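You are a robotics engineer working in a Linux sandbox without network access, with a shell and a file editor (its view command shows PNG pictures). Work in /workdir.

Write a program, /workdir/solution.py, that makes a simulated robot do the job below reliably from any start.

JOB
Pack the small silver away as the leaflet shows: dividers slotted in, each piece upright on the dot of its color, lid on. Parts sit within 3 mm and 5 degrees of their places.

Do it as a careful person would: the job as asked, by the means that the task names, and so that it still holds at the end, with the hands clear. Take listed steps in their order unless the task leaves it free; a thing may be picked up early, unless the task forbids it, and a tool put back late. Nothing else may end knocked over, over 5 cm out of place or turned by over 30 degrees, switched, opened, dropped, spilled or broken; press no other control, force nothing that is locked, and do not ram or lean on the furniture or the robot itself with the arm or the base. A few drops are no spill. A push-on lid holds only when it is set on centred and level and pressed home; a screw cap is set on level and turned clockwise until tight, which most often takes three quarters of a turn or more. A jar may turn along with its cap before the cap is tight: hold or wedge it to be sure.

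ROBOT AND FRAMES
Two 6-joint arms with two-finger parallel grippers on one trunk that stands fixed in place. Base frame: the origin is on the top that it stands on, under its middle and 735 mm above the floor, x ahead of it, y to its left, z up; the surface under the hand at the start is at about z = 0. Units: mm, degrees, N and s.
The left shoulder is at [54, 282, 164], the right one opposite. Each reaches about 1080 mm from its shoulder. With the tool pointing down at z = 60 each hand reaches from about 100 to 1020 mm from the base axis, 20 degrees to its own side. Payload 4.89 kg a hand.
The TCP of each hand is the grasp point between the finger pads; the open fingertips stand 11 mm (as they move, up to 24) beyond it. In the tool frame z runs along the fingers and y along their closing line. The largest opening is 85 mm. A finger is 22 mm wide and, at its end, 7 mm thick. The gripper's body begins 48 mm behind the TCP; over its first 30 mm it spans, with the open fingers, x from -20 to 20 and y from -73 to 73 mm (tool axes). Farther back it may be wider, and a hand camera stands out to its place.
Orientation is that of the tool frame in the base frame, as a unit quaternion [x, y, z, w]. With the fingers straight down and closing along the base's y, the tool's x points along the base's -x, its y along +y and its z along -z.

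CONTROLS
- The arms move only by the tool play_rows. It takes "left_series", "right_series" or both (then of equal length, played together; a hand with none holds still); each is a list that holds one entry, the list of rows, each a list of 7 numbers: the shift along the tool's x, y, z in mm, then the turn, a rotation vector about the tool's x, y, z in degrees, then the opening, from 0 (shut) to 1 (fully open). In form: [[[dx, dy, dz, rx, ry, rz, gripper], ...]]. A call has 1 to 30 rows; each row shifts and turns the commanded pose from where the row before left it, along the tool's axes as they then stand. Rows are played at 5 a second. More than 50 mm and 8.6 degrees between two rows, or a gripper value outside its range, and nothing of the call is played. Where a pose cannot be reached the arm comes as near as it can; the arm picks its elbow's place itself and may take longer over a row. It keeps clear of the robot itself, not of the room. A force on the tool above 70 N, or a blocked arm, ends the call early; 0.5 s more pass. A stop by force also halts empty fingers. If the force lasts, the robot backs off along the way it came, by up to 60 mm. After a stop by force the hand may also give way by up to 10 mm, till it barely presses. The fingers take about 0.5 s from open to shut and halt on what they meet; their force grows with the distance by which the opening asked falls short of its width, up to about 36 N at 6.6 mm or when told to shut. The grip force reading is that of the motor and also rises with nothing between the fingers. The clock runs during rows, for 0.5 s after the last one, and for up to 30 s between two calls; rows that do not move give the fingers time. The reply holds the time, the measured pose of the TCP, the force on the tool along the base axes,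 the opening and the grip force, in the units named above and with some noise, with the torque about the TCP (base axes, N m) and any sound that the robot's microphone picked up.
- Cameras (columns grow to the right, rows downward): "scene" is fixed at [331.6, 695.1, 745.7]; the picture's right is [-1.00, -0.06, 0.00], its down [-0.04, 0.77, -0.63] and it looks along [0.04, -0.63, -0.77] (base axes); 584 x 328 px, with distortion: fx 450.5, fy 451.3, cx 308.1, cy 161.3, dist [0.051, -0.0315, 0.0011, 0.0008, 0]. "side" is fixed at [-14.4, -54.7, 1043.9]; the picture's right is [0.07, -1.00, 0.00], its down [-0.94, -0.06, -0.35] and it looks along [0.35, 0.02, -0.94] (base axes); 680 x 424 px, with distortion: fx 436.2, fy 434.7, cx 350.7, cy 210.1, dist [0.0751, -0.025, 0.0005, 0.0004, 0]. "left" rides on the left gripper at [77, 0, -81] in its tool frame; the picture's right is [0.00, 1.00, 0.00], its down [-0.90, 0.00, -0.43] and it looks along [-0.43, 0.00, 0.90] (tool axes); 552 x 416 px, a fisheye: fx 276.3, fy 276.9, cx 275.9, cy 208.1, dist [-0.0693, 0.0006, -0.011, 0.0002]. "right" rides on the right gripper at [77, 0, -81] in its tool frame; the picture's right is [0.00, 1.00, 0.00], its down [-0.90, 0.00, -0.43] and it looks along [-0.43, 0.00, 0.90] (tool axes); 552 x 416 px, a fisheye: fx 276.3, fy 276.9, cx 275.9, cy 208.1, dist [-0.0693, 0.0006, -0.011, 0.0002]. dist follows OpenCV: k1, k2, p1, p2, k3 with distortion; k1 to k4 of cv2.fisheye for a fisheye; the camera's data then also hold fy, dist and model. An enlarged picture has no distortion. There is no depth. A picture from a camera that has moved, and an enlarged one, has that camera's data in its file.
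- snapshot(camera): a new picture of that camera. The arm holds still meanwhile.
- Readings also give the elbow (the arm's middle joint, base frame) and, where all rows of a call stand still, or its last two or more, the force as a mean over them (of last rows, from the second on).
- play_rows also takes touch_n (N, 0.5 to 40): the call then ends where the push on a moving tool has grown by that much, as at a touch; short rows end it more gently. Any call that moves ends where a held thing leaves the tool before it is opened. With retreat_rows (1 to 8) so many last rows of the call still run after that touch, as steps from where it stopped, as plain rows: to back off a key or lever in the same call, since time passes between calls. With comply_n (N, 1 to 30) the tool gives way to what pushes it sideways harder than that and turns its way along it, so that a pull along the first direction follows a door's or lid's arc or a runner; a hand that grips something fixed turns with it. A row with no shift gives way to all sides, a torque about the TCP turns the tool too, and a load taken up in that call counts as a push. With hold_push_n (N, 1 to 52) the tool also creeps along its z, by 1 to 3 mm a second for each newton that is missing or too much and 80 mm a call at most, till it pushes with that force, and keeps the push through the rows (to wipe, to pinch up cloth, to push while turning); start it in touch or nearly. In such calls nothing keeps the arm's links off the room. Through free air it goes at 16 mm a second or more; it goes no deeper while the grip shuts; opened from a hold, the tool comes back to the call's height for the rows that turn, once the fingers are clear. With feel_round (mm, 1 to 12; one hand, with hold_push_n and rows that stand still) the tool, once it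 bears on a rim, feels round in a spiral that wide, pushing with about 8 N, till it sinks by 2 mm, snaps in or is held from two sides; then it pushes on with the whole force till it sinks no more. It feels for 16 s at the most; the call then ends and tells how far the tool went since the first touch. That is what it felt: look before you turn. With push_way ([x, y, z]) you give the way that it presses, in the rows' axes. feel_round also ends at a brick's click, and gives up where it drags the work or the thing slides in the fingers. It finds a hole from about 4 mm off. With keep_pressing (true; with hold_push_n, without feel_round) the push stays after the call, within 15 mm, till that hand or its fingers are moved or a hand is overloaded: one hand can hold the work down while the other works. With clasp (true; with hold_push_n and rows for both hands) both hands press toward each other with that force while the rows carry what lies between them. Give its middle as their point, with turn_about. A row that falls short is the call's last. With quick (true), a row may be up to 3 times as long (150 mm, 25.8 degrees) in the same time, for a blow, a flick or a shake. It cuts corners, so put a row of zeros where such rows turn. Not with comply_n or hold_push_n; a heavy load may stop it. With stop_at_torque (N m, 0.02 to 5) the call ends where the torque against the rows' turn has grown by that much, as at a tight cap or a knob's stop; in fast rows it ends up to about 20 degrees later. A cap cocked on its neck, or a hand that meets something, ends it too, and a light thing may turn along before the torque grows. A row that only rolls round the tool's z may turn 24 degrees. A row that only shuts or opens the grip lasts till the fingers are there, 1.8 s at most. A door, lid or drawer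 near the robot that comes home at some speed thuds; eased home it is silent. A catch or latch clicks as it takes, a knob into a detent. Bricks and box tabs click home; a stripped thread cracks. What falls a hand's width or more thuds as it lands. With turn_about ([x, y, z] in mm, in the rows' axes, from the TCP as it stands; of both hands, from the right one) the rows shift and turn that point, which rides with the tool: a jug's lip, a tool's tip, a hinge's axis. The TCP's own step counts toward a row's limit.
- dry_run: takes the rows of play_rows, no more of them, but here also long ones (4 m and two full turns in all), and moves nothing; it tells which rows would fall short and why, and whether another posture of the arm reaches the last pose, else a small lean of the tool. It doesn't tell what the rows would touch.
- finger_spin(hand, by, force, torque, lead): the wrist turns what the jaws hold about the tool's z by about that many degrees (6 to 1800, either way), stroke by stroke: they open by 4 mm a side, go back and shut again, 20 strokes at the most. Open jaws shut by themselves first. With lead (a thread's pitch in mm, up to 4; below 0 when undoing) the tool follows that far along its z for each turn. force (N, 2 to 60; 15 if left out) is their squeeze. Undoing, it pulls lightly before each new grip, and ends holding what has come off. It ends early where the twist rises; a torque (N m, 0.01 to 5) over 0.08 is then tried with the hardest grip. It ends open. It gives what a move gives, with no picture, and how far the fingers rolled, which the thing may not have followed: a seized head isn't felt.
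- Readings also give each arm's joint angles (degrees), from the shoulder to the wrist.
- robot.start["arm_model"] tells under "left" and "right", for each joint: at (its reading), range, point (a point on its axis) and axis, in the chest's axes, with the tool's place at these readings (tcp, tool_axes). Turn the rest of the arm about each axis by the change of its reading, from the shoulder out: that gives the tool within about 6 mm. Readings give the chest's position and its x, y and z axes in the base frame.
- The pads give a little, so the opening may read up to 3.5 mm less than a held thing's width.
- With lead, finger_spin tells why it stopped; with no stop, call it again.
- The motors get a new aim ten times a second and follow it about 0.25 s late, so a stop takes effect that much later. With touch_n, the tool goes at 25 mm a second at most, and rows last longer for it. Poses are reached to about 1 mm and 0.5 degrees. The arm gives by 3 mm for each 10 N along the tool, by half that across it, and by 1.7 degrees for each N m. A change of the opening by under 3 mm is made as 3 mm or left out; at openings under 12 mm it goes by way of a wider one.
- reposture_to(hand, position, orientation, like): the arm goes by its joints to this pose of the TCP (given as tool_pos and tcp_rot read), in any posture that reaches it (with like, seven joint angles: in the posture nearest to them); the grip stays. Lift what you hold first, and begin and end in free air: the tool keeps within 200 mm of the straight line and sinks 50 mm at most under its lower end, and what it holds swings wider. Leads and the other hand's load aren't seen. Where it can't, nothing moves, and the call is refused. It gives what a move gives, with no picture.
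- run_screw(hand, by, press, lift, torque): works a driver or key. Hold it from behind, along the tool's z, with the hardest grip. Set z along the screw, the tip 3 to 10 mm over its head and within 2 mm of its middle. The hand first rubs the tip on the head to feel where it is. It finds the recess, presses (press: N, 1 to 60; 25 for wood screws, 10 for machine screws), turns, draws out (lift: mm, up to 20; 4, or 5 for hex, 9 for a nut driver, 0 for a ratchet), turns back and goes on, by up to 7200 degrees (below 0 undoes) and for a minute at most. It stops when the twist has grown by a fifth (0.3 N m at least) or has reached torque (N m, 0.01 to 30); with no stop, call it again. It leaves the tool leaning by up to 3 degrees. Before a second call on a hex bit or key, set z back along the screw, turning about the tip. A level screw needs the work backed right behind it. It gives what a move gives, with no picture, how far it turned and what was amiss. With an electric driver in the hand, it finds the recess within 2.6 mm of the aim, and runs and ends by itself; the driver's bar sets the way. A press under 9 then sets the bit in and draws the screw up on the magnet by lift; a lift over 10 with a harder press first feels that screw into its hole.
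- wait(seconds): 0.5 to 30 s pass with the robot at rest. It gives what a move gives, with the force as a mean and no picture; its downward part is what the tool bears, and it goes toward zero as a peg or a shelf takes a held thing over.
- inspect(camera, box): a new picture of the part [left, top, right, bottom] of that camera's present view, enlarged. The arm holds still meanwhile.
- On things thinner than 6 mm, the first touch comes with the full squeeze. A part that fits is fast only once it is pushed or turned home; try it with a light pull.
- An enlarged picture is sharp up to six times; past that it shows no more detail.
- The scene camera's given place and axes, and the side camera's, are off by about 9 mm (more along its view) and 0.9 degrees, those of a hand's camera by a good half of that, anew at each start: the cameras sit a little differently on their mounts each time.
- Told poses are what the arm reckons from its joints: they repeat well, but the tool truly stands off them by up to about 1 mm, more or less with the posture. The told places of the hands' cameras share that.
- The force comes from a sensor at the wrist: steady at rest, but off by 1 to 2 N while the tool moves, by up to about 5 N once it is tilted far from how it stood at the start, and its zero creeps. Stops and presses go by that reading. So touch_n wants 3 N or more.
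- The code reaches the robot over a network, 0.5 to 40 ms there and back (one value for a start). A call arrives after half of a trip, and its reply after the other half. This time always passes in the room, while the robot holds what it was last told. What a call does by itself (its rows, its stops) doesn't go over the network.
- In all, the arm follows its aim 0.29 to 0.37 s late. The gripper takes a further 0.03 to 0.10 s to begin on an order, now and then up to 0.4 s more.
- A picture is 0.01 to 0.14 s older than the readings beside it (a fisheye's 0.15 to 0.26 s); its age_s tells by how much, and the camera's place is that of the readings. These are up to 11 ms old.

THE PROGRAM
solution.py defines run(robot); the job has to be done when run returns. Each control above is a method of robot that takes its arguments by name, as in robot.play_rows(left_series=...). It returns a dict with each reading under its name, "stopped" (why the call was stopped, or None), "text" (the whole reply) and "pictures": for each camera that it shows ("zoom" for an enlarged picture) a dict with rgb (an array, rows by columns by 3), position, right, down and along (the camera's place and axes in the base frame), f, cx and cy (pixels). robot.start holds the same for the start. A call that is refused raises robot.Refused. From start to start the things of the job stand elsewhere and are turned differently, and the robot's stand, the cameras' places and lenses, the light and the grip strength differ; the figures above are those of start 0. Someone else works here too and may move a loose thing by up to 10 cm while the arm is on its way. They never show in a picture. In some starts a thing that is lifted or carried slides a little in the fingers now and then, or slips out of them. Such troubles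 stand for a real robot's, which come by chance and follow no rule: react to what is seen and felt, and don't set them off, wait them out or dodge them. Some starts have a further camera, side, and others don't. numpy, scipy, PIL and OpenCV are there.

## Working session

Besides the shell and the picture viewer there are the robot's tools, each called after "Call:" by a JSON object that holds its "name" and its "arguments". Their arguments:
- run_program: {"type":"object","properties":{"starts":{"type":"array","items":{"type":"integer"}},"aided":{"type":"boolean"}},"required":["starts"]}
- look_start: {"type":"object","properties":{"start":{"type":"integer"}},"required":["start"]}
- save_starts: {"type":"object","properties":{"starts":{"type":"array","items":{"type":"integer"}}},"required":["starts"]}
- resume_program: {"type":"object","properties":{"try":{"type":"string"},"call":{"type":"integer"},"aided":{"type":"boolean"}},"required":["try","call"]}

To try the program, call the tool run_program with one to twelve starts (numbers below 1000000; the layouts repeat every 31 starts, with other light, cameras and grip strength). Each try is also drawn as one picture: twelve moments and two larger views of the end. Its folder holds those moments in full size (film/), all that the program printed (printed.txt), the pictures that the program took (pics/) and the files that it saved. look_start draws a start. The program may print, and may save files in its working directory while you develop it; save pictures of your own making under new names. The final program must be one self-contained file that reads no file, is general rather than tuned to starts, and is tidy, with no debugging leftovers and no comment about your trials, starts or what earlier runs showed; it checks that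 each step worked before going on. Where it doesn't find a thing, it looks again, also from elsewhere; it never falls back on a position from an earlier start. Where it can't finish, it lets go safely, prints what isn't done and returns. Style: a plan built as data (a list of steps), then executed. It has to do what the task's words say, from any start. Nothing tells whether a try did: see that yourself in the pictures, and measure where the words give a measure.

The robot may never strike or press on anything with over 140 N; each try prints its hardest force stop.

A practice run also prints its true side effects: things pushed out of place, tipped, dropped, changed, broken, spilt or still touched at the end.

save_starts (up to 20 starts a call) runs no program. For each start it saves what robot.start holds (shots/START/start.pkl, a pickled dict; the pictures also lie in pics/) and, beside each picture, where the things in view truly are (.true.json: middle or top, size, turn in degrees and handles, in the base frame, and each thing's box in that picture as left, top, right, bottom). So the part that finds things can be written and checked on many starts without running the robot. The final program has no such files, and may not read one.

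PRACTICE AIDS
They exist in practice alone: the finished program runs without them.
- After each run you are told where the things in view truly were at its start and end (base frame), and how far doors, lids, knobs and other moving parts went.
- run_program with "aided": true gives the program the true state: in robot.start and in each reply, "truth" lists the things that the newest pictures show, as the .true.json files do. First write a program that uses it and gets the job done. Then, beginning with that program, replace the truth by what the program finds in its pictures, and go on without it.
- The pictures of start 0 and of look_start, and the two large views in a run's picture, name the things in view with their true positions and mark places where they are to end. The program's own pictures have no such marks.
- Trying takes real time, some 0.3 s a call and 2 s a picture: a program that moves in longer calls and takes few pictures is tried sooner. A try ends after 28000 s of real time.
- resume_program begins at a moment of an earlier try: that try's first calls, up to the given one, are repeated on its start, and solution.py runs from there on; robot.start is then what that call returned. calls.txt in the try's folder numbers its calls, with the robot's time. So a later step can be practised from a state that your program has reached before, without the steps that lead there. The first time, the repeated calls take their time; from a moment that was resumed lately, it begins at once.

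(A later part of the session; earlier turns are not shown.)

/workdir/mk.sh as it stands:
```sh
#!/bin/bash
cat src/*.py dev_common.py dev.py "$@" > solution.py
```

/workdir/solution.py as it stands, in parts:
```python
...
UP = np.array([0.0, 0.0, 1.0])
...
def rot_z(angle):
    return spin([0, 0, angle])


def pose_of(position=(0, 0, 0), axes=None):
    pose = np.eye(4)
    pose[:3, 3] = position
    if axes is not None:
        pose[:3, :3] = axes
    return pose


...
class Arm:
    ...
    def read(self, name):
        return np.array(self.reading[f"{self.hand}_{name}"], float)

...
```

```bash
cd /workdir && cat src/60_cell.py
```

```text
# ---------------------------------------------------------------- the work place

COUNTS = {"lid": 1, "long divider": 1, "short divider": 4, "salt cellar": 2, "pepper pot": 2, "cup": 6}
CLUTTER_TOP = 84.0
TABLE_TOP = Block(pose_of((300, 0, -50)), (1400, 1800, 100))
CLUTTER = Block(pose_of((300, 0, 0)), (1400, 1800, 2 * CLUTTER_TOP))
OUT_OF_BOUNDS = [Block(pose_of((1175, 0, 0)), (1000, 4000, 4000)), Block(pose_of((1040, 1480, 0)), (1000, 2000, 4000))]
OUT_OF_BOUNDS += [Block(pose_of((0, 1500 * side, 0)), (4000, 1000, 4000)) for side in (-1, 1)]
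UNSEEN_BACK = [Block(pose_of((660, 0, 140)), (340, 900, 280))]
BOX_PARTS = [Block(pose_of((0, 0, -6)), (132, 306, 12))]
BOX_PARTS += [Block(pose_of((60 * s, 0, RIM_HEIGHT / 2)), (4, 298, RIM_HEIGHT)) for s in (-1, 1)]
BOX_PARTS += [Block(pose_of((0, 147 * s, RIM_HEIGHT / 2)), (124, 4, RIM_HEIGHT)) for s in (-1, 1)]
TOOL_TURNS = np.array([rot_z(yaw) @ rot_y(tilt) @ DOWN for yaw in range(0, 360, 30) for tilt in (0, 22, -18)])
SURVEY_SPOTS = {"left": [(320, 400), (320, 230), (130, 200), (480, 130), (110, -90), (110, -280), (260, -400)],
                "right": [(150, 40), (330, 0), (480, -100), (300, -200), (500, -380), (330, -480), (130, 330)]}
CALIBRATION_VIEWS = [(0, 0, 0, 230), (0, 0, 20, 300), (0, 70, 0, 300), (0, 150, 0, 230), (130, 0, 15, 260),
                     (0, 0, -20, 200), (-130, 0, 15, 260), (0, -70, 0, 300), (0, -150, 0, 230)]


@dataclass(eq=False)
class Thing:
    kind: str
    pose: np.ndarray
    home: np.ndarray = None
    """Its place in the box's frame, once it is packed."""

    @property
    def model(self):
        return MODELS[self.kind]

    @property
    def centre(self):
        return self.pose[:3, 3]

    @property
    def tilt(self):
        return angle_between(self.pose[:3, 2], UP)

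    def solids(self):
        return self.model.solids(self.pose)

    def corners(self, margin):
        """Points round the thing for a picture to take in."""
        points = self.model.balls[:, :3]
        low, high = points.min(0) - margin, points.max(0) + margin
        return apply(self.pose, list(itertools.product(*np.linspace(low, high, 3).T)))


def levelled(pose):
    """The same pose of a round piece, rolled about its axis till its y is level."""
    axis = pose[:3, 2]
    return pose_of(pose[:3, 3], rot_z(np.degrees(np.arctan2(axis[1], axis[0]))) @ rot_y(angle_between(axis, UP)))


class Cell:
    """The two arms and what is known of the table. One arm works while the other is parked."""

    def __init__(self, robot):
        self.robot, self.arms = robot, {hand: Arm(robot, hand) for hand in HANDS}
        for hand in HANDS:
            self.arms[hand].other = self.arms[other_than(hand)]
        self.hand, self.boxes, self.dot_kinds, self.things = None, {}, None, []
        self.leaflet, self.mat, self.holders, self.last_seen = UNSEEN_BACK, None, [], None
        self.random = np.random.default_rng(1)

    @property
    def arm(self):
        return self.arms[self.hand]

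    @property
    def box(self):
        """The box's pose as the working arm finds it."""
        return self.boxes[self.hand] if self.hand in self.boxes else next(iter(self.boxes.values()))

    def hands(self):
        return sorted(HANDS, key=lambda hand: hand != self.hand)

    def solids(self, without=None):
        parts = [Block(self.box @ part.pose, part.size) for part in BOX_PARTS] if self.boxes else []
        return TRUNK + OUT_OF_BOUNDS + self.leaflet + parts + [s for thing in self.things if thing is not without for s in thing.solids()]

    def high_solids(self, without=None):
        """What is in the way of moves above the table's clutter."""
        tall = [thing for thing in self.things if thing is not without
                and thing.centre[2] + thing.model.lowest(thing.pose[:3, :3]) > CLUTTER_TOP - 2 or thing.kind == "lid"]
        return [CLUTTER] + TRUNK + OUT_OF_BOUNDS + self.leaflet + [s for thing in tall if thing is not without for s in thing.solids()]

    # ------------------------------------------------------------ getting about

    def swing(self, arm, joints, load=NO_LOAD, without=None, stride=42):
        """Takes an arm through free air to these joint angles."""
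        arm.settle()
        balls = np.r_[hand_balls(arm.jaw * FULL_OPENING), hand_balls(arm.opening), load]
        for seed in range(5):
            way = find_way(arm.hand, arm.joints, joints, arm.other.joints, balls, self.high_solids(without), seed)
            if way is None:
                continue
            steps = joint_steps(arm.hand, way, stride, 7.5)
            poses = list(tool_poses(arm.hand, steps)[1:])
            tight = own_gap(arm.hand, steps, arm.other.joints).min() < 25
            if not tight or arm.can_follow(poses):
                arm.play(poses)
                return
        raise Trouble(f"no way for the {arm.hand} arm")

    def use(self, hand):
        """Parks the other arm, so that this one has the whole table."""
        other = self.arms[other_than(hand)]
        if np.abs(other.joints - PARKED).max() > 3:
            self.swing(other, PARKED)
            other.settle()
        self.hand = hand
        return self.arm

    def travel(self, pose, **options):
        joints = solve_joints(self.hand, pose, POSTURE)[0]
        if np.isnan(joints).any():
            raise Trouble(f"the {self.hand} arm does not reach that far")
        self.swing(self.arm, joints, **options)
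        self.arm.settle()
        if apart(self.arm.pose, pose)[0] > 8:
            raise Trouble(f"the {self.hand} arm did not get to its pose")

    def reachable(self, hand, poses):
        """Joint angles for these poses, and which of them the open hand may take up in free air."""
        joints = solve_joints(hand, poses, POSTURE)
        fine = ~np.isnan(joints).any(1) & (np.abs(joints[:, 4] - 90) < 65)
        fine[fine] = own_gap(hand, joints[fine], PARKED) > 4
        fine[fine] = room_gap(hand, joints[fine], HAND_HULL, self.high_solids()) > 14
        return joints, fine

    # ------------------------------------------------------------ looking

    def viewpoints(self, hand, points, distance, slants, without):
        """Tool poses that show these points: poses, joint angles, directions to the camera, and how much is hidden."""
        arm, centre = self.arms[hand], points.mean(0)
        start = self.random.uniform(0, 30)
        ways = np.array([rot_z(start + yaw) @ rot_y(slant) @ UP for slant in slants for yaw in range(0, 360, 30 if slant else 360)])
        ways, turns = np.repeat(ways, len(TOOL_TURNS), 0), np.tile(TOOL_TURNS, (len(ways), 1, 1))
        eyes = centre + distance * ways
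        poses = np.tile(np.eye(4), (len(ways), 1, 1))
        poses[:, :3, :3], poses[:, :3, 3] = turns, eyes - turns @ arm.mount[:3, 3]
        local = np.einsum("nki,nij->nkj", np.r_[[centre], points] - eyes[:, None], turns @ arm.mount[:3, :3])
        hidden = 1 - sample(arm.outlook, arm.lens.pixels(local)).mean(1)
        joints, fine = self.reachable(hand, poses)
        fine &= (unit(local[:, 0])[:, 2] > 0.85) & (hidden < 0.5)
        poses, joints, ways, eyes, hidden = (column[fine] for column in (poses, joints, ways, eyes, hidden))
        sight = centre + np.linspace(0.1, 0.85, 16)[:, None] * (eyes - centre)[:, None]
        own = [Rod(a[:, None], b[:, None], radius) for a, b, radius in arm_rods(hand, joints)[:6]]
        hidden += np.clip(1 - gap_to(own + TRUNK + self.leaflet, sight, 0) / 40, 0, 2)
        hidden += np.clip(1 - gap_to(self.solids(without), sight, 0) / 18, 0, 1) / 2
        return poses, joints, ways, hidden

    def look(self, points, distance, slants, count, without=None, hands=None, zoom=True):
        """Pictures of these points from directions that lie well apart."""
        options = {}
        for hand in hands or self.hands():
            options[hand] = self.viewpoints(hand, points, distance, slants, without)
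            ways = options[hand][2][options[hand][3] < 0.4]
            if len(ways) and (count == 1 or (ways @ ways.T).min() < 0.8):
                break
        else:
            hand = max(options, key=lambda hand: (options[hand][3] < 1).sum())
        poses, joints, ways, hidden = options[hand]
        arm, views, left = self.use(hand) if len(poses) else None, [], np.ones(len(poses), bool)
        while len(views) < count and left.any():
            cost = 5 * hidden + np.abs(joints - arm.joints).max(1) / 150
            for view in views:
                cost += 4 * np.maximum(ways @ unit(view.eye - points.mean(0)) - 0.55, 0)
            choice = np.flatnonzero(left)[cost[left].argmin()]
            left[choice] = False
            arm.set_jaw(FULL_OPENING)
            self.travel(poses[choice])
            views.append(arm.close_up(points) if zoom else arm.snapshot())
        return views

    def overlook(self, spot, distance=370, hands=None):
        """A wide picture from above a spot of the table, in a list; an empty list if no arm gets there."""
        ring = circle_edges((*spot, 20), 150, PLAIN, 12).points
        return self.look(ring, distance, (0, 14), 1, hands=hands, zoom=False)

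    def survey(self, hand, jitter=0):
        return [view for spot in SURVEY_SPOTS[hand]
                for view in self.overlook(spot + self.random.uniform(-jitter, jitter, 2), hands=[hand])]

    def learn_camera(self, hand):
        """Finds the box, and from its dots how the hand's camera sits and sees colours."""
        arm, box = self.use(hand), self.box if self.boxes else None
        for spot in itertools.product((280, 180, 380), (0, 150, -150)):
            if box is None:
                box = next(map(spot_box, self.overlook(spot, hands=[hand])), None)
        if box is None:
            raise Trouble("the box is not in sight")
        corners, views = apply(box, rectangle_edges(70, 150, 0).points), []
        for along, yaw, tilt, distance in CALIBRATION_VIEWS:
            axes = rot_z(yaw + self.random.uniform(-4, 4)) @ rot_y(tilt) @ DOWN
            eye = apply(box, (0, along, 0)) - distance * axes @ rot_y(-10) @ UP
            pose = pose_of(eye - axes @ NOMINAL_MOUNT[:3, 3], axes)
            if self.reachable(hand, pose[None])[1][0]:
                self.travel(pose)
                views.append(arm.close_up(corners))
        arm.correction, self.boxes[hand] = calibrate(views, box)
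        floor, self.dot_kinds = read_dots(views[0], self.box)
        arm.balance = arm.balance * FLOOR_COLOUR / FLOOR_COLOUR.mean() * floor.mean() / floor
        if any(self.dot_kinds.count(kind) != COUNTS[kind] for kind in PIECES):
            raise Trouble("the dots' colours are not clear")

    def box_in(self, view, without):
        """The box's pose as this view shows it, which takes out the small errors of the arm's present posture."""
        edges = Edges.join([DOT_EDGES, RIM_EDGES])
        edges = edges.only(clear_sight(view.eye, apply(self.box, edges.points), self.solids(without)[len(TRUNK):]))
        pose, share = fit_pose([view], self.box, lambda *_: edges, (1, 1, 0, 0, 0, 0.1), (1.8, 1.2))
        return pose if share > 0.4 and apart(pose, self.box)[0] < 2.5 else self.box

    # ------------------------------------------------------------ keeping track of the things

    def levels_at(self, place):
        """Heights of what a thing near this place may rest on."""
        ground = np.array([*place[:2], MAT_Z])
        if Block(self.box, (*BOX_INSIDE, 99)).distance(ground) < 0:
            return FLOOR_Z, FLOOR_Z + MODELS["long divider"].height
        if any(thing.kind == "lid" and thing.solids()[0].distance(ground + 30 * UP) < 0 for thing in self.things):
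            return MAT_Z + MODELS["lid"].height,
        inside = Block(self.mat.pose, (*self.mat.size[:2], 999)).distance(ground)
        return (0, MAT_Z) if abs(inside) < 45 else (MAT_Z,) if inside < 0 else (0,)

    def taken(self, place, without=None):
        return gap_to(self.solids(without), np.array([[place]]), 0)[0] < 6

    def candidates(self, kind, views):
        """Things of this kind that the views may show, the likeliest first, each with whether it is beyond doubt."""
        model, found = MODELS[kind], []
        if kind in PIECES:
            for near in hunches(kind, views):
                showing = best_views(views, near, 3)
                if showing and not self.taken(near) and not any(
                        score > 0.3 and np.linalg.norm((pose[:3, 3] - near)[:2]) < 24 for score, pose in found):
                    found.append(search_pose(model, showing, near, self.levels_at(near)))
            found.sort(key=lambda entry: -entry[0])
            return [(Thing(kind, pose), score > 0.33) for score, pose in found if score > 0.07]
        top, feature = MAT_Z + model.height, (lambda view: tinge(view.rgb, RED)) if kind == "lid" else lightness
        yaws = np.arange(-180, 0, 400 / model.size[0])
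        poses = spot_oblongs(*blend(views, top, feature), top - model.height / 2, model.size[:2], yaws, 0.3)
        return [(Thing(kind, pose), score > 0.6) for score, pose in poses[:12]]

    def measure(self, thing, views):
        """Refits a thing near its supposed pose; gives False if the views do not show it there."""
        model, solids = thing.model, self.solids(thing)
        if thing.kind in DIVIDERS and thing.home is not None:
            seat = self.box @ thing.home
            pose, share = fit_model(model, views, seat, (0, 0.3, 1, 0, 0.5, 0), (1.4, 1, 0.8), solids, tinted=False)
            ends = apply(pose, [(side * model.size[0] / 2, 0, 0) for side in (-1, 1)])
            thing.pose = seat if ends[:, 2].max() - seat[2, 3] < 3 else pose
            return share > 0.35
        if thing.kind not in PIECES:
            pose, share = fit_model(model, views, thing.pose, (5, 5, 2, 1, 1, 3), (6, 3, 1.5, 1), solids)
            if share > 0.5:
                thing.pose = pose
            return share > 0.5
        levels = self.levels_at(thing.centre)
        for turns, enough in ((RESTING, 0.5), (TUMBLED, 0.36)):
            score, pose = search_pose(model, views, thing.centre, levels, turns)
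            pose, share = fit_model(model, views, pose, (4, 4, 4, 8, 8, 0), (2.5, 1.5, 1, 0.8), solids)
            if score > 0.12 and share > enough and not self.taken(pose[:3, 3], thing):
                break
        else:
            return False
        if angle_between(pose[:3, 2], UP) < 4:
            level = min(levels, key=lambda level: abs(level + model.height / 2 - pose[2, 3]))
            pose = pose_of((*pose[:2, 3], level + model.height / 2))
            pose, _ = fit_model(model, views, pose, (4, 4, 0, 0, 0, 0), (1.5, 0.8), solids)
        thing.pose = levelled(pose)
        return True

    def examine(self, thing, hands=None):
        """Looks closely at a thing from two sides; gives False if it is not there."""
        distance = max(215, 1.6 * thing.model.radius)
        views = self.look(thing.corners(16), distance, (22, 34), 2, thing, hands)
        return bool(views) and self.measure(thing, views)

    def missing(self):
        return [kind for kind, count in COUNTS.items() if sum(thing.kind == kind for thing in self.things) < count]

    def take_stock(self, views):
        """Adds the things that are not accounted for, as far as these views show them."""
        for kind in self.missing():
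            doubts = 0
            for thing, sure in self.candidates(kind, views):
                if kind not in self.missing() or doubts > 4:
                    break
                if self.taken(thing.centre):
                    continue
                if sure or self.examine(thing):
                    self.things.append(thing)
                else:
                    doubts += 1

    def find_missing(self):
        """Looks round where a thing was last seen, then over the whole table, till every thing is accounted for."""
        if self.last_seen is not None and self.missing():
            ring = circle_edges((*self.last_seen[:2], 20), 120, PLAIN, 12).points
            self.take_stock(self.look(ring, 300, (0, 14, 24), 3, zoom=False))
        for jitter in (20, 70):
            if self.missing():
                self.take_stock([view for hand in self.hands() for view in self.survey(hand, jitter)])
        if self.missing():
            raise Trouble("not found: " + ", ".join(self.missing()))

    def lose(self, thing):
        """Forgets where a thing was, so that it will be looked for."""
        self.things.remove(thing)
        self.last_seen = thing.centre
        raise Trouble(f"a {thing.kind} is not where it was")

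    def get_to_know(self):
        views = []
        for hand in HANDS:
            if hand not in self.boxes:
                self.learn_camera(hand)
            views += self.survey(hand, 10)
        self.mat = spot_mat(views)
        self.leaflet = spot_leaflet(views, self.box)
        self.take_stock(views)
        self.find_missing()
        self.holders = [Block(thing.pose @ pose_of((0, 0, -11)), (thing.model.size[0], 18, 9))
                        for thing in self.things if thing.kind in DIVIDERS]
```

```bash
cd /workdir && cat src/70_hands.py src/80_job.py
```

```text
# ---------------------------------------------------------------- moving things

LEVEL = np.eye(3)
FINGER_PLAY = 13.0
LEAST_GAP = 1.5


@dataclass
class Way:
    """How a hand gets to a thing in this pose and away again: shifts of the tool, from the grasp up to free air."""
    hand: str
    pose: np.ndarray
    shifts: list
    cost: float


@dataclass
class Move:
    grasp: Grasp
    fetch: Way
    goals: list
    cost: float


def way_points(shifts, stride=7.0):
    return np.concatenate([np.linspace(a, b, 2 + int(np.linalg.norm(b - a) / stride))[1:] for a, b in zip(shifts, shifts[1:])])


def crowding(gap, comfort):
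    """A cost that grows as a gap shrinks below what is comfortable."""
    return np.where(gap < LEAST_GAP, np.inf, 10 * np.maximum(1 - gap / comfort, 0) ** 2)


class Handler(Cell):
    """Picks things up and sets them down."""

    def __init__(self, robot):
        super().__init__(robot)
        self.held, self.grasp, self.origin = None, None, None
        self.exit, self.ruled_out, self.vouched_for = [], [], []

    # ------------------------------------------------------------ planning

    def pose_costs(self, hand, tools, balls, solids):
        """How awkward it is for the arm to take up each of these tool poses."""
        joints = solve_joints(hand, tools, POSTURE)
        fine = ~np.isnan(joints).any(1) & (np.abs(joints[:, 4] - 90) < 68) & (np.abs(joints[:, 5]) < 166)
        costs = np.full(len(tools), np.inf)
        if fine.any():
            joints, centres = joints[fine], balls_at(tools[fine], balls)
            near = [solid for solid in solids if solid.distance(tools[0, :3, 3]) < 330]
            links = gap_to(self.high_solids()[1:], *rod_balls(arm_rods(hand, joints)[4:], 5))
            costs[fine] = (crowding(gap_to(near, centres, balls[:, 3]), 11) + crowding(links - 8, 25) / 3
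                           + crowding(gap_to([TABLE_TOP, self.mat], centres, balls[:, 3]), 5) / 2
                           + crowding(own_gap(hand, joints, PARKED), 25) / 3)
        return costs

    def ways_out(self, thing, pose, tool, balls):
        """Shifts that take the hand above the clutter: straight up or, for a piece, first a little aside."""
        lowest = (apply(tool, balls[:, :3])[:, 2] - balls[:, 3]).min()
        rise = max(CLUTTER_TOP + 8 - min(lowest, pose[2, 3] - thing.model.lowest(pose[:3, :3])), 45)
        ahead = np.cross(tool[:3, 1], UP)
        asides = [-32 * tool[:3, 2], 35 * ahead, -35 * ahead] if thing.kind in PIECES else []
        return [[0 * UP, rise * UP]] + [[0 * UP, 4 * UP, 4 * UP + aside, aside * (1, 1, 0) + rise * UP] for aside in asides]

    def best_way(self, hand, thing, poses, grasp, limit=np.inf):
        """The best way for this grasp on a thing in one of the poses, or None if none costs less than the limit."""
        model, solids = thing.model, self.solids(thing)
        poses = np.concatenate([pose @ model.symmetries for pose in poses])
        tools = poses @ grasp.tool
        fine = (np.abs(tools[:, 2, 1]) < 0.4) & (tools[:, 2, 2] < -0.2)
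        for other_hand, tool in self.ruled_out:
            fine &= (other_hand != hand) | (np.abs(tools - tool)[:, :3] / (0.2, 0.2, 0.2, 15) > 1).any((1, 2))
        poses, tools = poses[fine], tools[fine]
        balls, load = hand_balls(grasp.width + FINGER_PLAY), placed(inverse(grasp.tool), model.balls)
        start = self.arms[hand].joints if hand == self.hand else READY
        effort = (np.degrees(np.arccos(np.clip(-tools[:, 2, 2], -1, 1))) / 28) ** 2 + 12 * tools[:, 2, 1] ** 2
        effort += np.nan_to_num(np.abs(solve_joints(hand, tools, POSTURE) - start)[:, 5]) / 250
        at_grasp, best = effort + self.pose_costs(hand, tools, balls, solids), None
        for k in np.argsort(at_grasp)[:10]:
            for shifts in self.ways_out(thing, poses[k], tools[k], balls):
                if at_grasp[k] + 0.4 * (len(shifts) - 2) >= limit:
                    break
                path = np.array([shifted(tools[k], shift) for shift in way_points(shifts)])
                cost = max(at_grasp[k], effort[k] + self.pose_costs(hand, path, balls, solids).max())
                cost += 0.4 * (len(shifts) - 2)
                if thing.kind in PIECES and cost < limit:
                    brush = gap_to(model.solids(poses[k]), balls_at(path, balls), balls[:, 3]).min()
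                    scrape = gap_to(solids, balls_at(path[1:], load), load[:, 3]).min()
                    cost += crowding(brush, 4.5) + crowding(max(scrape + 3, LEAST_GAP), 8)
                if cost < limit:
                    best, limit = Way(hand, poses[k], shifts, cost), cost
        return best

    def plan_move(self, thing, goals, limit):
        """The cheapest move below the limit that takes a thing to one of the goal poses, or None."""
        best = None
        for hand in self.hands() if goals else ():
            change = 1.0 * (hand != self.hand)
            for grasp in thing.model.grasps:
                fetch = self.best_way(hand, thing, [thing.pose], grasp, limit - change)
                bring = fetch and self.best_way(hand, thing, goals, grasp, limit - change - fetch.cost)
                if bring:
                    limit = change + fetch.cost + bring.cost
                    best = Move(grasp, fetch, goals, limit)
        return best

    def spare_places(self, thing, turns):
        """Poses for a piece, turned in these ways, on the roomiest free spots of the mat."""
        spots = TABLE.places(MAT_Z + 12)[::8, ::8].reshape(-1, 3)
        inside = -Block(self.mat.pose, (*self.mat.size[:2], 999)).distance(spots)
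        room = np.min([gap_to(self.solids(thing), spots[:, None], 0), gap_to(self.holders, spots[:, None], 25),
                       gap_to([Block(self.box, (*BOX_INSIDE, 99))], spots[:, None], 0), 1.5 * inside], 0)
        chosen = []
        for k in np.argsort(-room):
            if room[k] > 36 and len(chosen) < 3 and all(np.linalg.norm(spots[k] - spot) > 70 for spot in chosen):
                chosen.append(spots[k])
        return [pose_of((*spot[:2], MAT_Z + thing.model.lowest(turn)), turn) for spot in chosen for turn in turns]

    def next_move(self, thing, goal):
        """A move to the goal or, where that is awkward, to a place from which the piece can be taken better."""
        best = self.plan_move(thing, [goal], 45)
        if thing.kind in PIECES and (best is None or best.cost > 8):
            best = self.plan_move(thing, self.spare_places(thing, [LEVEL]), best.cost - 7 if best else 45) or best
        if thing.kind in PIECES and (best is None or best.cost > 25):
            lying = [pose for pose in self.spare_places(thing, attitudes((90, 45))) if self.easy_from(thing, pose)]
            best = self.plan_move(thing, lying, best.cost - 14 if best else 45) or best
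        return best

    def easy_from(self, thing, pose):
        """Whether a piece that lay like this could be stood up without trouble."""
        grasps = [grasp for grasp in thing.model.grasps if 0.6 < -grasp.tool[2, 2] < 0.8]
        return any(self.best_way(hand, thing, [pose], grasp, 8) for hand in self.hands() for grasp in grasps)

    # ------------------------------------------------------------ looking out

    def confirm(self, thing):
        """Refits a resting thing's place from where the hand is; gives False if it is not seen there."""
        views = [self.arm.close_up(thing.corners(8))]
        pose, share = fit_model(thing.model, views, thing.pose, (3, 3, 0, 0, 0, 2), (4, 2, 1.2, 0.8), self.solids(thing), LEVEL)
        if share > 0.35:
            thing.pose = pose
        return share > 0.35

    def check_neighbours(self, target):
        """Makes sure that the pieces round the target still are where they were."""
        view = self.arm.snapshot()
        for thing in list(self.things):
            near = thing.kind in PIECES and np.linalg.norm(thing.centre - target.centre) < 190
            if near and thing.home is None and thing not in self.vouched_for and not self.shows(view, thing):
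                self.vouched_for.append(thing)
                if not self.examine(thing):
                    self.lose(thing)
                return False
        return True

    def shows(self, view, thing):
        """False if the view has a clear sight of a piece's place and the piece is not to be seen there."""
        points = ball_points(thing.centre, 20)
        if (view.sees(points) & clear_sight(view.eye, points, self.solids(thing))).mean() < 0.7:
            return True
        level = thing.centre[2] - thing.model.lowest(thing.pose[:3, :3])
        return search_pose(thing.model, [view], thing.centre, [level], [thing.pose[:3, :3]], 6)[0] > 0.1

    def check_hold(self):
        """Looks how the held thing sits in the fingers. A divider shows only its edge, so it is just looked for."""
        arm, thing = self.arm, self.held
        arm.settle()
        thing.pose = arm.pose @ inverse(self.grasp.tool)
        views, axes = [arm.close_up(thing.corners(14))], arm.pose[:3, :3]
        if thing.kind in DIVIDERS:
            return fit_model(thing.model, views, thing.pose, (0, 0.3, 0, 0, 0, 0), (1.2,), axes=axes, tinted=False)[1] > 0.3
        fits = []
        for turn, sink in itertools.product((0, -10, 10, -22, 22), (0, 6, 12)):
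            guess = shifted(arm.pose @ pose_of(axes=rot_y(turn)) @ inverse(self.grasp.tool), -sink * UP)
            fits.append(fit_model(thing.model, views, guess, (3, 0.3, 3, 0.5, 4, 0.5), (4, 2, 1.2, 0.8), axes=axes))
            if fits[-1][1] > 0.6:
                break
        pose, share = max(fits, key=lambda fit: fit[1])
        shift, ray = pose[:3, 3] - thing.centre, unit(views[0].eye - thing.centre)
        slid = np.linalg.norm(np.cross(shift, ray)) > 1.1 or abs(shift @ ray) > 4 or apart(pose, thing.pose)[1] > 4
        if share > 0.35 and slid:
            thing.pose, self.grasp = pose, Grasp(inverse(pose) @ arm.pose, self.grasp.width)
        return share > 0.35

    # ------------------------------------------------------------ the moves

    def enter(self, route):
        """Follows tool poses down from free air. Gives False if the hand or its load touches something."""
        poses = [pose for a, b in zip([self.arm.aim, *route], route) for pose in line(a, b, 5)]
        if not self.arm.can_follow(poses):
            self.ruled_out.append((self.hand, route[-1]))
            raise Trouble(f"the {self.hand} arm can't get down there")
        self.exit = route[::-1]
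        if self.arm.play(poses, touch_n=5):
            return False
        self.arm.go_exactly(route[-1])
        return True

    def leave(self):
        """Takes the hand back up the way it came."""
        arm = self.arm
        while len(self.exit) > 1 and self.exit[0][2, 3] < arm.aim[2, 3] + 1:
            self.exit.pop(0)
        route = [pose_of(pose[:3, 3], arm.aim[:3, :3]) for pose in self.exit]
        if route:
            arm.play([pose for a, b in zip([arm.aim, *route], route) for pose in line(a, b, 7)])
        self.exit = []

    def pick(self, thing, grasp, way):
        arm = self.use(way.hand)
        arm.set_jaw(grasp.width + FINGER_PLAY)
        thing.pose, self.vouched_for = way.pose, [thing]
        for _ in range(6):
            self.use(way.hand).set_jaw(grasp.width + FINGER_PLAY)
            self.travel(shifted(thing.pose @ grasp.tool, way.shifts[-1]))
            if self.check_neighbours(thing):
                break
        if not self.confirm(thing):
            raise Trouble(f"the {thing.kind} is no longer there")
        if not self.enter([shifted(thing.pose @ grasp.tool, shift) for shift in way.shifts[::-1]]):
            raise Trouble(f"something is in the way to the {thing.kind}")
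        if not self.confirm(thing) or apart(thing.pose @ grasp.tool, arm.pose)[0] > 3:
            raise Trouble(f"the {thing.kind} is not between the fingers")
        tool = inverse(thing.pose) @ arm.pose
        if not grasp.width - 5 < arm.grip(0) < grasp.width + 2.5:
            arm.grip(grasp.width + FINGER_PLAY)
            raise Trouble(f"the fingers missed the {thing.kind}")
        squared = grasp.tool[:3, :3] @ rot_y(turn_of(grasp.tool[:3, :3].T @ tool[:3, :3])[1])
        centred = tool[:3, 3] - (tool[:3, 3] - grasp.tool[:3, 3]) @ squared[:, 1] * squared[:, 1]
        self.held, self.grasp, self.origin, thing.home = thing, Grasp(pose_of(centred, squared), grasp.width), thing.pose, None
        self.leave()

    def bring(self, goals):
        """Carries the held thing to above one of the goal poses; gives the way down."""
        way = self.best_way(self.hand, self.held, goals, self.grasp)
        if way is None:
            raise Trouble(f"no way to set the {self.held.kind} down")
        load = placed(inverse(self.grasp.tool), self.held.model.balls)
        self.travel(shifted(way.pose @ self.grasp.tool, way.shifts[-1]), load=load, without=self.held, stride=30)
        return way

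    def lower(self, goal, way):
        """Lowers the held thing till it rests on something; gives how far above the goal that is."""
        arm, tool = self.arm, goal @ self.grasp.tool
        free = 4 if self.held.kind in PIECES else 34
        if self.enter([shifted(tool, shift) for shift in way.shifts[:0:-1] if shift[2] > free] + [shifted(tool, free * UP)]):
            arm.slide(shifted(tool, -5 * UP), stride=1 if self.held.kind in PIECES else 1.5, touch_n=5)
        return arm.pose[2, 3] - tool[2, 3]

    def press_home(self, goal):
        """Presses a divider or the lid to its seat, feeling about where it has caught; gives how far above the goal it ends."""
        arm, tool = self.arm, goal @ self.grasp.tool
        force, sway = (28, 1.0) if self.held.kind == "lid" else (14, 0.4)
        for width in (0, 1.5, 3):
            if width:
                turns = np.linspace(0, 4 * np.pi, 28)
                offsets = width * np.sin(turns / 4)[:, None] * np.c_[np.cos(turns), sway * np.sin(turns), 0 * turns]
                start = pose_of((*tool[:2, 3], arm.aim[2, 3]), tool[:3, :3])
                arm.play([shifted(start, goal[:3, :3] @ offset) for offset in offsets], hold_push_n=7)
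            arm.play([arm.aim] * 8, hold_push_n=force)
            if arm.pose[2, 3] - tool[2, 3] < 1.5:
                break
        return arm.pose[2, 3] - tool[2, 3]

    def let_go(self):
        self.held.pose = self.arm.pose @ inverse(self.grasp.tool)
        self.arm.grip(self.grasp.width + FINGER_PLAY)
        self.held = None
        self.leave()

    def put(self, goals, home=None):
        """Sets the held thing down in one of the goal poses; `home` is given if that is its place in the box."""
        arm, thing = self.arm, self.held
        for _ in range(3):
            way, before = self.bring(goals), self.grasp
            if not self.check_hold():
                raise Trouble(f"the {thing.kind} does not sit in the fingers as it should")
            if (np.array(apart(before.tool, self.grasp.tool)) < (4, 5)).all():
                break
        goal = way.pose
        if home is not None and thing.kind in DIVIDERS:
            goal = self.box_in(arm.close_up(apply(self.box, RIM_EDGES.points)), None) @ inverse(self.box) @ goal
        short = self.lower(goal, way)
        if thing.kind not in PIECES:
            short = self.press_home(goal)
        if short > 3:
            raise Trouble(f"the {thing.kind} does not go down")
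        thing.home = home
        self.let_go()
        thing.pose = goal if thing.kind in PIECES else thing.pose

    def put_back(self):
        """Gets rid of the held thing: on a free spot, or where it came from."""
        thing = self.held
        self.check_hold()
        goals = [self.origin]
        if thing.kind in PIECES:
            goals += self.spare_places(thing, [LEVEL])
        way = self.bring(goals)
        self.lower(way.pose, way)
        if thing.kind in DIVIDERS:
            self.press_home(way.pose)
        self.let_go()

    def recover(self):
        """After a mishap: brings the hand up and empties it."""
        thing, arm = self.held, self.arm
        if thing is not None:
            thing.pose = arm.pose @ inverse(self.grasp.tool)
            if arm.dropped or arm.opening < self.grasp.width - 9:
                self.held, arm.dropped = None, False
                self.things.remove(thing)
                self.last_seen = thing.centre
        self.leave()
        if self.held is not None:
            self.put_back()


# ---------------------------------------------------------------- the job

ALLOWED_SHIFT, ALLOWED_TURN = 2.0, 3.5
ATTEMPTS = 8


class Packer(Handler):
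    """Carries out the steps of the plan."""

    def __init__(self, robot):
        super().__init__(robot)
        self.filled = {}

    def home_of(self, kind, number):
        """A place in the box's frame."""
        middle = MODELS[kind].height / 2 * UP
        if kind in PIECES:
            return pose_of([dot for dot, taker in zip(DOTS, self.dot_kinds) if taker == kind][number] + middle)
        if kind == "short divider":
            return pose_of((0, 58 * (number - 1.5), 0) + middle)
        return pose_of(middle, rot_z(-90))

    def in_place(self, thing, home):
        goal = self.box @ home
        if thing.kind in PIECES:
            turn = thing.tilt
        else:
            turn = min(apart(goal @ symmetry, thing.pose)[1] for symmetry in Slab.symmetries)
        return apart(goal, thing.pose)[0] < ALLOWED_SHIFT and turn < ALLOWED_TURN

    def choose(self, kind, home):
        """The thing to put in this place: the one that is there already, else the nearest."""
        free = [thing for thing in self.things if thing.kind == kind and (thing.home is None or np.allclose(thing.home, home))]
        return min(free, key=lambda thing: apart(thing.pose, self.box @ home)[0] + 300 * (thing.tilt > 8) * (thing.centre[2] < 40))

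    def pack(self, kind, number):
        """Gets a thing of this kind into its place and sees that it is there."""
        home = self.home_of(kind, number)
        self.filled[kind, number] = home
        self.find_missing()
        thing = self.choose(kind, home)
        for _ in range(5):
            if not self.examine(thing):
                self.lose(thing)
            if self.in_place(thing, home):
                thing.home = home
                return
            move = self.next_move(thing, self.box @ home)
            if move is None:
                raise Trouble(f"no way to take the {kind}")
            self.pick(thing, move.grasp, move.fetch)
            if apart(move.goals[0], self.box @ home)[0] < 5:
                self.put([self.box @ home], home)
            else:
                self.put(move.goals)
        raise Trouble(f"the {kind} does not stay in its place")

    def check_contents(self):
        """Looks at everything in the box once more and puts right what is not in its place."""
        wrong = []
        for side in (-1, 1):
            corners = apply(self.box, rectangle_edges(62, 78, 25).points + (0, 72 * side, 0))
            views = self.look(corners, 250, (14, 26), 3)
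            for (kind, number), home in self.filled.items():
                thing = self.choose(kind, home)
                if side * (home[1, 3] + 1) > 0 and not (self.measure(thing, views) and self.in_place(thing, home)):
                    wrong.append((kind, number))
        for kind, number in wrong:
            self.pack(kind, number)

    def clear_hands(self):
        for hand in self.hands():
            self.arms[hand].set_jaw(FULL_OPENING)
            if np.abs(self.arms[hand].joints - PARKED).max() > 3:
                self.swing(self.arms[hand], READY)

    def carry_out(self, step):
        """Tries a step till it works; gives False if it does not."""
        for _ in range(ATTEMPTS):
            try:
                if self.hand:
                    self.recover()
                step.action(self, *step.details)
                return True
            except (Trouble, self.robot.Refused) as trouble:
                print(f"{step.name}: {trouble}")
        return False


@dataclass
class Step:
    name: str
    action: callable
    details: tuple = ()


def make_plan():
    """The steps in the leaflet's order."""
    def packing(*kinds):
        return [Step(f"pack {kind} {number + 1} of {COUNTS[kind]}", Packer.pack, (kind, number))
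                for kind in kinds for number in range(COUNTS[kind])]

    return [Step("find the box and the things", Packer.get_to_know),
            *packing(*DIVIDERS, *PIECES),
            Step("check the box's contents", Packer.check_contents),
            *packing("lid"),
            Step("take the hands away", Packer.clear_hands)]


def run(robot):
    packer, plan = Packer(robot), make_plan()
    for k, step in enumerate(plan):
        if not packer.carry_out(step):
            packer.carry_out(plan[-1])
            print("Not done: " + "; ".join(left.name for left in plan[k:-1] or plan[k:]))
            return
    print("The box is packed and its lid is on.")
```

```bash
cd /workdir && cat dev_common.py dev.py rs.py vf.py lib.py; ls runs | tail -5; ls runs/017
```

```text
import pickle, time
np.set_printoptions(precision=2,suppress=True,linewidth=170)
def pack(v):
    return dict(hand=v.hand,tool=v.tool,corr=v.correction,lens=(v.lens.focal,v.lens.centre,v.lens.fisheye),jpg=cv2.imencode('.jpg',np.clip(v.rgb,0,255).astype(np.uint8),[cv2.IMWRITE_JPEG_QUALITY,97,cv2.IMWRITE_JPEG_SAMPLING_FACTOR,cv2.IMWRITE_JPEG_SAMPLING_FACTOR_444])[1],fr=cv2.imencode('.png',(v.open_view*255).astype(np.uint8))[1])
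def unpack(d,corr=None):
    if corr is None: corr=d.get('corr',np.zeros(6))
    v=View.__new__(View); v.hand=d['hand']; v.tool=d['tool']; v.lens=Lens(*d['lens'])
    v.rgb=(d['rgb'] if 'rgb' in d else cv2.imdecode(d['jpg'],1)).astype(np.float32); v.open_view=(d['free'] if 'free' in d else cv2.imdecode(d['fr'],0)).astype(np.float32)/255; v.correct(corr); return v
NAME={'cordial cup':'cup','pepper pot':'pepper pot','salt cellar':'salt cellar','storage box lid':'lid','long divider':'long divider','short divider':'short divider'}


# ======== development instrumentation
import sys, os
LOG=open('log.txt','w')
def log(*a): print(*a,file=LOG,flush=True)
class Spy:
    def __init__(s,r): s.r=r; s.start=r.start; s.Refused=r.Refused; s.truth=[]; s.n=0; s.last=None
    def __getattr__(s,name):
        f=getattr(s.r,name)
        def g(**k):
            s.n+=1
            try: o=f(**k)
            except s.Refused as e:
                log('REFUSED',s.n,name,e); raise
            if o.get('pictures') and 'truth' in o: s.truth=o['truth']
            if o.get('stopped') and 'as was asked' not in o['stopped']: print('STOP',s.n,o['stopped']); log('STOP',s.n,o['text'])
            elif 'hold_push_n' in k or o.get('stopped'):
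                h='left' if 'left_series' in k else 'right'
                log('   call',s.n,{a:b for a,b in k.items() if 'series' not in a},'pos',o[h+'_tool_pos'],'F',o[h+'_wrist_force'],'T',o[h+'_torque'],'touch' if o.get('stopped') else '',[l for l in o['text'].split('\n') if 'sound' in l or 'heard' in l])
            elif name=='dry_run' and 'fall short' in o['text']: log('   dry',s.n,o['text'][:300])
            s.last=o
            return o
        return g
def true_of(spy,kind,pos):
    c=[t for t in spy.truth if NAME.get(t['name'])==kind]
    return min(c,key=lambda t:np.linalg.norm(np.array(t['centre'])-pos)) if c else None
def state_of(c):
    return dict(arms={h:dict(correction=a.correction,balance=a.balance,jaw=a.jaw,outlook=a.outlook.astype(np.float16),lens=vars(a.lens),frame=a.frame) for h,a in c.arms.items()},boxes=c.boxes,dots=c.dot_kinds,things=[(t.kind,t.pose,t.home) for t in c.things],leaflet=[vars(s) for s in c.leaflet],mat=c.mat and vars(c.mat),holders=[vars(s) for s in c.holders],hand=c.hand,filled=c.filled,last_seen=c.last_seen,random=c.random)
def restore(c,d):
    for h,a in c.arms.items():
        e=d['arms'][h]; a.correction,a.balance,a.jaw,a.outlook,a.lens,a.frame=e['correction'],e['balance'],e['jaw'],e['outlook'].astype(np.float32),Lens(**e['lens']),e['frame']
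    c.boxes,c.dot_kinds,c.hand,c.filled,c.last_seen,c.random=d['boxes'],d['dots'],d['hand'],d['filled'],d['last_seen'],d['random']
    c.things=[Thing(*t) for t in d['things']]; c.leaflet=[Block(**s) for s in d['leaflet']]; c.mat=Block(**d['mat']); c.holders=[Block(**s) for s in d['holders']]
def instrument(spy):
    g=globals(); fm=g['fit_model']; cnt=[0]; t0=time.time(); seen={}
    def fit(model,views,pose,slack,reaches,solids=(),axes=None,tinted=True):
        p,sh=fm(model,views,pose,slack,reaches,solids,axes,tinted)
        kind=[k for k,m in MODELS.items() if m is model][0]
        t=true_of(spy,kind,p[:3,3]); who=sys._getframe(1).f_code.co_name
        err=f'err={np.round(p[:3,3]-t["centre"]+(12*p[:3,2] if kind=="lid" else 0),1)} ttilt={t.get("tilt")} tyaw={t.get("yaw")}' if t else ''
        cnt[0]+=1
        log(f'  fit{cnt[0]} c{spy.n} {who} {kind} sh={sh:.2f} at={np.round(p[:3,3],1)} moved={np.round(p[:3,3]-pose[:3,3],1)} {apart(p,pose)[1]:.1f}deg tilt={angle_between(p[:3,2],UP):.1f} yaw={yaw_of(p):.1f} {err}')
        for v in views:
            if not hasattr(v,'num'):
                v.num=len(seen); seen[v.num]=1; pickle.dump(pack(v),open(f'view{v.num}.pkl','wb'))
        pickle.dump(dict(views=[v.num for v in views],kind=kind,pose=pose,out=p,truth=t,solids=[(type(s).__name__,vars(s)) for s in solids],axes=axes,slack=slack,who=who,share=sh),open(f'fit{cnt[0]}.pkl','wb'))
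        return p,sh
    g['fit_model']=fit
    def wrap(cls,name,fmt):
        f=getattr(cls,name)
        def w(self,*a,**k):
            t=time.time(); r=f(self,*a,**k); m=fmt(self,a,r)
            if m: log(f' {name} c{spy.n} {time.time()-t:.1f}s',m)
            return r
        setattr(cls,name,w)
    wrap(Handler,'next_move',lambda s,a,r:f'{a[0].kind} {a[0].centre} tilt {a[0].tilt:.0f} -> '+(f'{r.fetch.hand} cost {r.cost:.1f}/{r.fetch.cost:.1f} slant {angle_between(r.grasp.tool[:3,2],-UP):.0f} legs {len(r.fetch.shifts)} goals {len(r.goals)} {r.goals[0][:3,3]}' if r else 'None'))
    wrap(Handler,'lower',lambda s,a,r:f'short {r:.1f} goal {a[0][:3,3]} {yaw_of(a[0]):.2f}')
    wrap(Handler,'press_home',lambda s,a,r:f'short {r:.1f}')
    wrap(Handler,'pick',lambda s,a,r:f'opening {s.arm.opening} F {s.arm.read("wrist_force")}')
    wrap(Handler,'shows',lambda s,a,r:not r and f'NOT SHOWN {a[1].kind} {a[1].centre}')
    wrap(Handler,'put_back',lambda s,a,r:'done')
    wrap(Cell,'box_in',lambda s,a,r:f'{r[:3,3]-s.box[:3,3]} {yaw_of(r)-yaw_of(s.box):.2f}')
    wrap(Cell,'candidates',lambda s,a,r:f'{a[0]} '+' '.join(f'{t.centre}{t.tilt:.0f}{"!" if u else "?"}' for t,u in r[:8]))
    ts=Cell.take_stock; ks=[0]
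    def take(self,views):
        ks[0]+=1; pickle.dump(dict(views=[pack(v) for v in views],state=state_of(self)),open(f'stock{ks[0]}.pkl','wb')); log(f' stock{ks[0]} c{spy.n}',len(views),self.missing()); ts(self,views)
    Cell.take_stock=take
    rec=Handler.recover
    def recover(self):
        rec(self); pickle.dump(state_of(self),open(f'state{spy.n}.pkl','wb')); log(f' state{spy.n}')
    Handler.recover=recover
    co=Packer.carry_out
    def carry(self,step):
        log('==',step.name,f'c{spy.n} {time.time()-t0:.0f}s'); return co(self,step)
    Packer.carry_out=carry
    pr=print
    def both(*a,**k):
        if 'file' not in k: pr('!!',*a,file=LOG,flush=True)
        pr(*a,**k)
    g['print']=both
final_run=run
def run(robot):
    spy=Spy(robot); instrument(spy)
    if 'RESUME' in globals():
        d=pickle.loads(__import__('base64').b64decode(RESUME[0])); init=Packer.__init__; mp=make_plan
        spy.start=dict(robot.start,pictures={h:robot.snapshot(camera=h)['pictures'][h] for h in HANDS}); spy.n=RESUME[2]+2
        def start(self,r): init(self,r); restore(self,d)
        Packer.__init__=start; globals()['make_plan']=lambda: mp()[RESUME[1]:RESUME[3]]
    final_run(spy)
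# usage: rs.py run call first_step [last_step]  -> solution.py resumes from that state
import sys,base64,subprocess,pickle
run,call,step=sys.argv[1:4]; last=sys.argv[4] if len(sys.argv)>4 else 'None'
open('tmp/resume.py','w').write(f"RESUME=({base64.b64encode(open(f'runs/{run}/state{call}.pkl','rb').read())!r},{step},{call},{last})\n")
subprocess.run(['./mk.sh','tmp/resume.py'])
from lib import *
import sys
run=sys.argv[1]; ims=[]
for n in sys.argv[2:]:
    D=pickle.load(open(f'runs/{run}/fit{n}.pkl','rb')); m=MODELS[D['kind']]
    for v in D['views']:
        v=unpack(pickle.load(open(f'runs/{run}/view{v}.pkl','rb'))); s=max(1,int(700/v.rgb.shape[1]))
        im=cv2.resize((255*np.clip(v.rgb/255,0,1)**0.7*(0.6+0.4*v.open_view[...,None])).astype(np.uint8),None,fx=s,fy=s,interpolation=cv2.INTER_CUBIC)
        im=draw(v,D['out'],m.edges(apply(inverse(D['out']),v.eye)),im,(255,255,0),s)
        print(n,v.rgb.shape,v.lens.focal); ims.append(im)
save('a.png',ims,min(3,len(ims)))
import glob
exec(''.join(open(f).read() for f in sorted(glob.glob('/workdir/src/*.py'))+['/workdir/dev_common.py']))
def draw(v,pose,edges,im=None,col=(255,255,0),s=1):
    if im is None: im=cv2.resize((255*np.clip(v.rgb/255,0,1)**0.75).astype(np.uint8),None,fx=s,fy=s,interpolation=cv2.INTER_CUBIC)
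    for p in v.pixels(apply(pose,edges.points)):
        cv2.circle(im,tuple(int(x) for x in ((p+.5)*s-.5)*16),16,col,-1,cv2.LINE_AA,4)
    return im
def save(name,ims,cols=3,size=None):
    if size: ims=[cv2.resize(i,(size,int(i.shape[0]*size/i.shape[1])),interpolation=cv2.INTER_AREA) for i in ims]
    h=max(i.shape[0] for i in ims);w=max(i.shape[1] for i in ims)
    o=np.zeros((h*((len(ims)+cols-1)//cols),w*cols,3),np.uint8)
    for k,i in enumerate(ims): o[k//cols*h:k//cols*h+i.shape[0],k%cols*w:k%cols*w+i.shape[1]]=np.clip(i,0,255)
    cv2.imwrite('/workdir/tmp/'+name,o[...,::-1])
NAME={'cordial cup':'cup','pepper pot':'pepper pot','salt cellar':'salt cellar','storage box lid':'lid','long divider':'long divider','short divider':'short divider'}
def wb(v,d):
    v=unpack(v); v.rgb*=np.float32(np.array([200,190,165])/d['floor']*d['floor'].mean()/185); return v

def loadfit(run,n):
    D=pickle.load(open(f'runs/{run}/fit{n}.pkl','rb'))
    D['views']=[unpack(pickle.load(open(f'runs/{run}/view{v}.pkl','rb'))) for v in D['views']]
    D['solids']=[globals()[a](**b) for a,b in D['solids']]
    return D
014_start12
014_start3
015_start3
016_start3
017_start3ls: cannot access 'runs/017': No such file or directory
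```

```bash
cd /workdir && nproc && free -g && df -h . | tail -1 && du -sh runs && ls runs/016_start3 | sed 's/[0-9]\+/N/' | sort | uniq -c && cat runs/017_start3/printed.txt | head -20; ls runs/017_start3 | sed 's/[0-9]\+/N/' | sort | uniq -c
```

```text
2
               total        used        free      shared  buff/cache   available
Mem:               3           0           3           0           0           3
Swap:              0           0           0
/dev/vda        252G  2.5G   79G   4% /
749M	runs
      1 calls.txt
      1 film
      1 film.png
    318 fitN.pkl
      1 log.txt
      1 pics
      1 printed.txt
      1 solution.py
     25 stateN.pkl
      2 stockN.pkl
    187 viewN.pkl
The box is packed and its lid is on.
      1 calls.txt
      1 film
      1 film.png
     44 fitN.pkl
      1 log.txt
      1 pics
      1 printed.txt
      1 solution.py
      3 stateN.pkl
     13 viewN.pkl
```

```bash
cd /workdir && python3 - <<'E'
import re
p='src/80_job.py'; s=open(p).read()
s=s.replace("""        return pose_of(middle, rot_z(-90))
""","""        return pose_of(middle - (kind == "lid") * UP, rot_z(-90))
""")
open(p,'w').write(s)
E
./mk.sh; python3 -c "import ast;ast.parse(open('solution.py').read())"
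```

```text
(no output)
```

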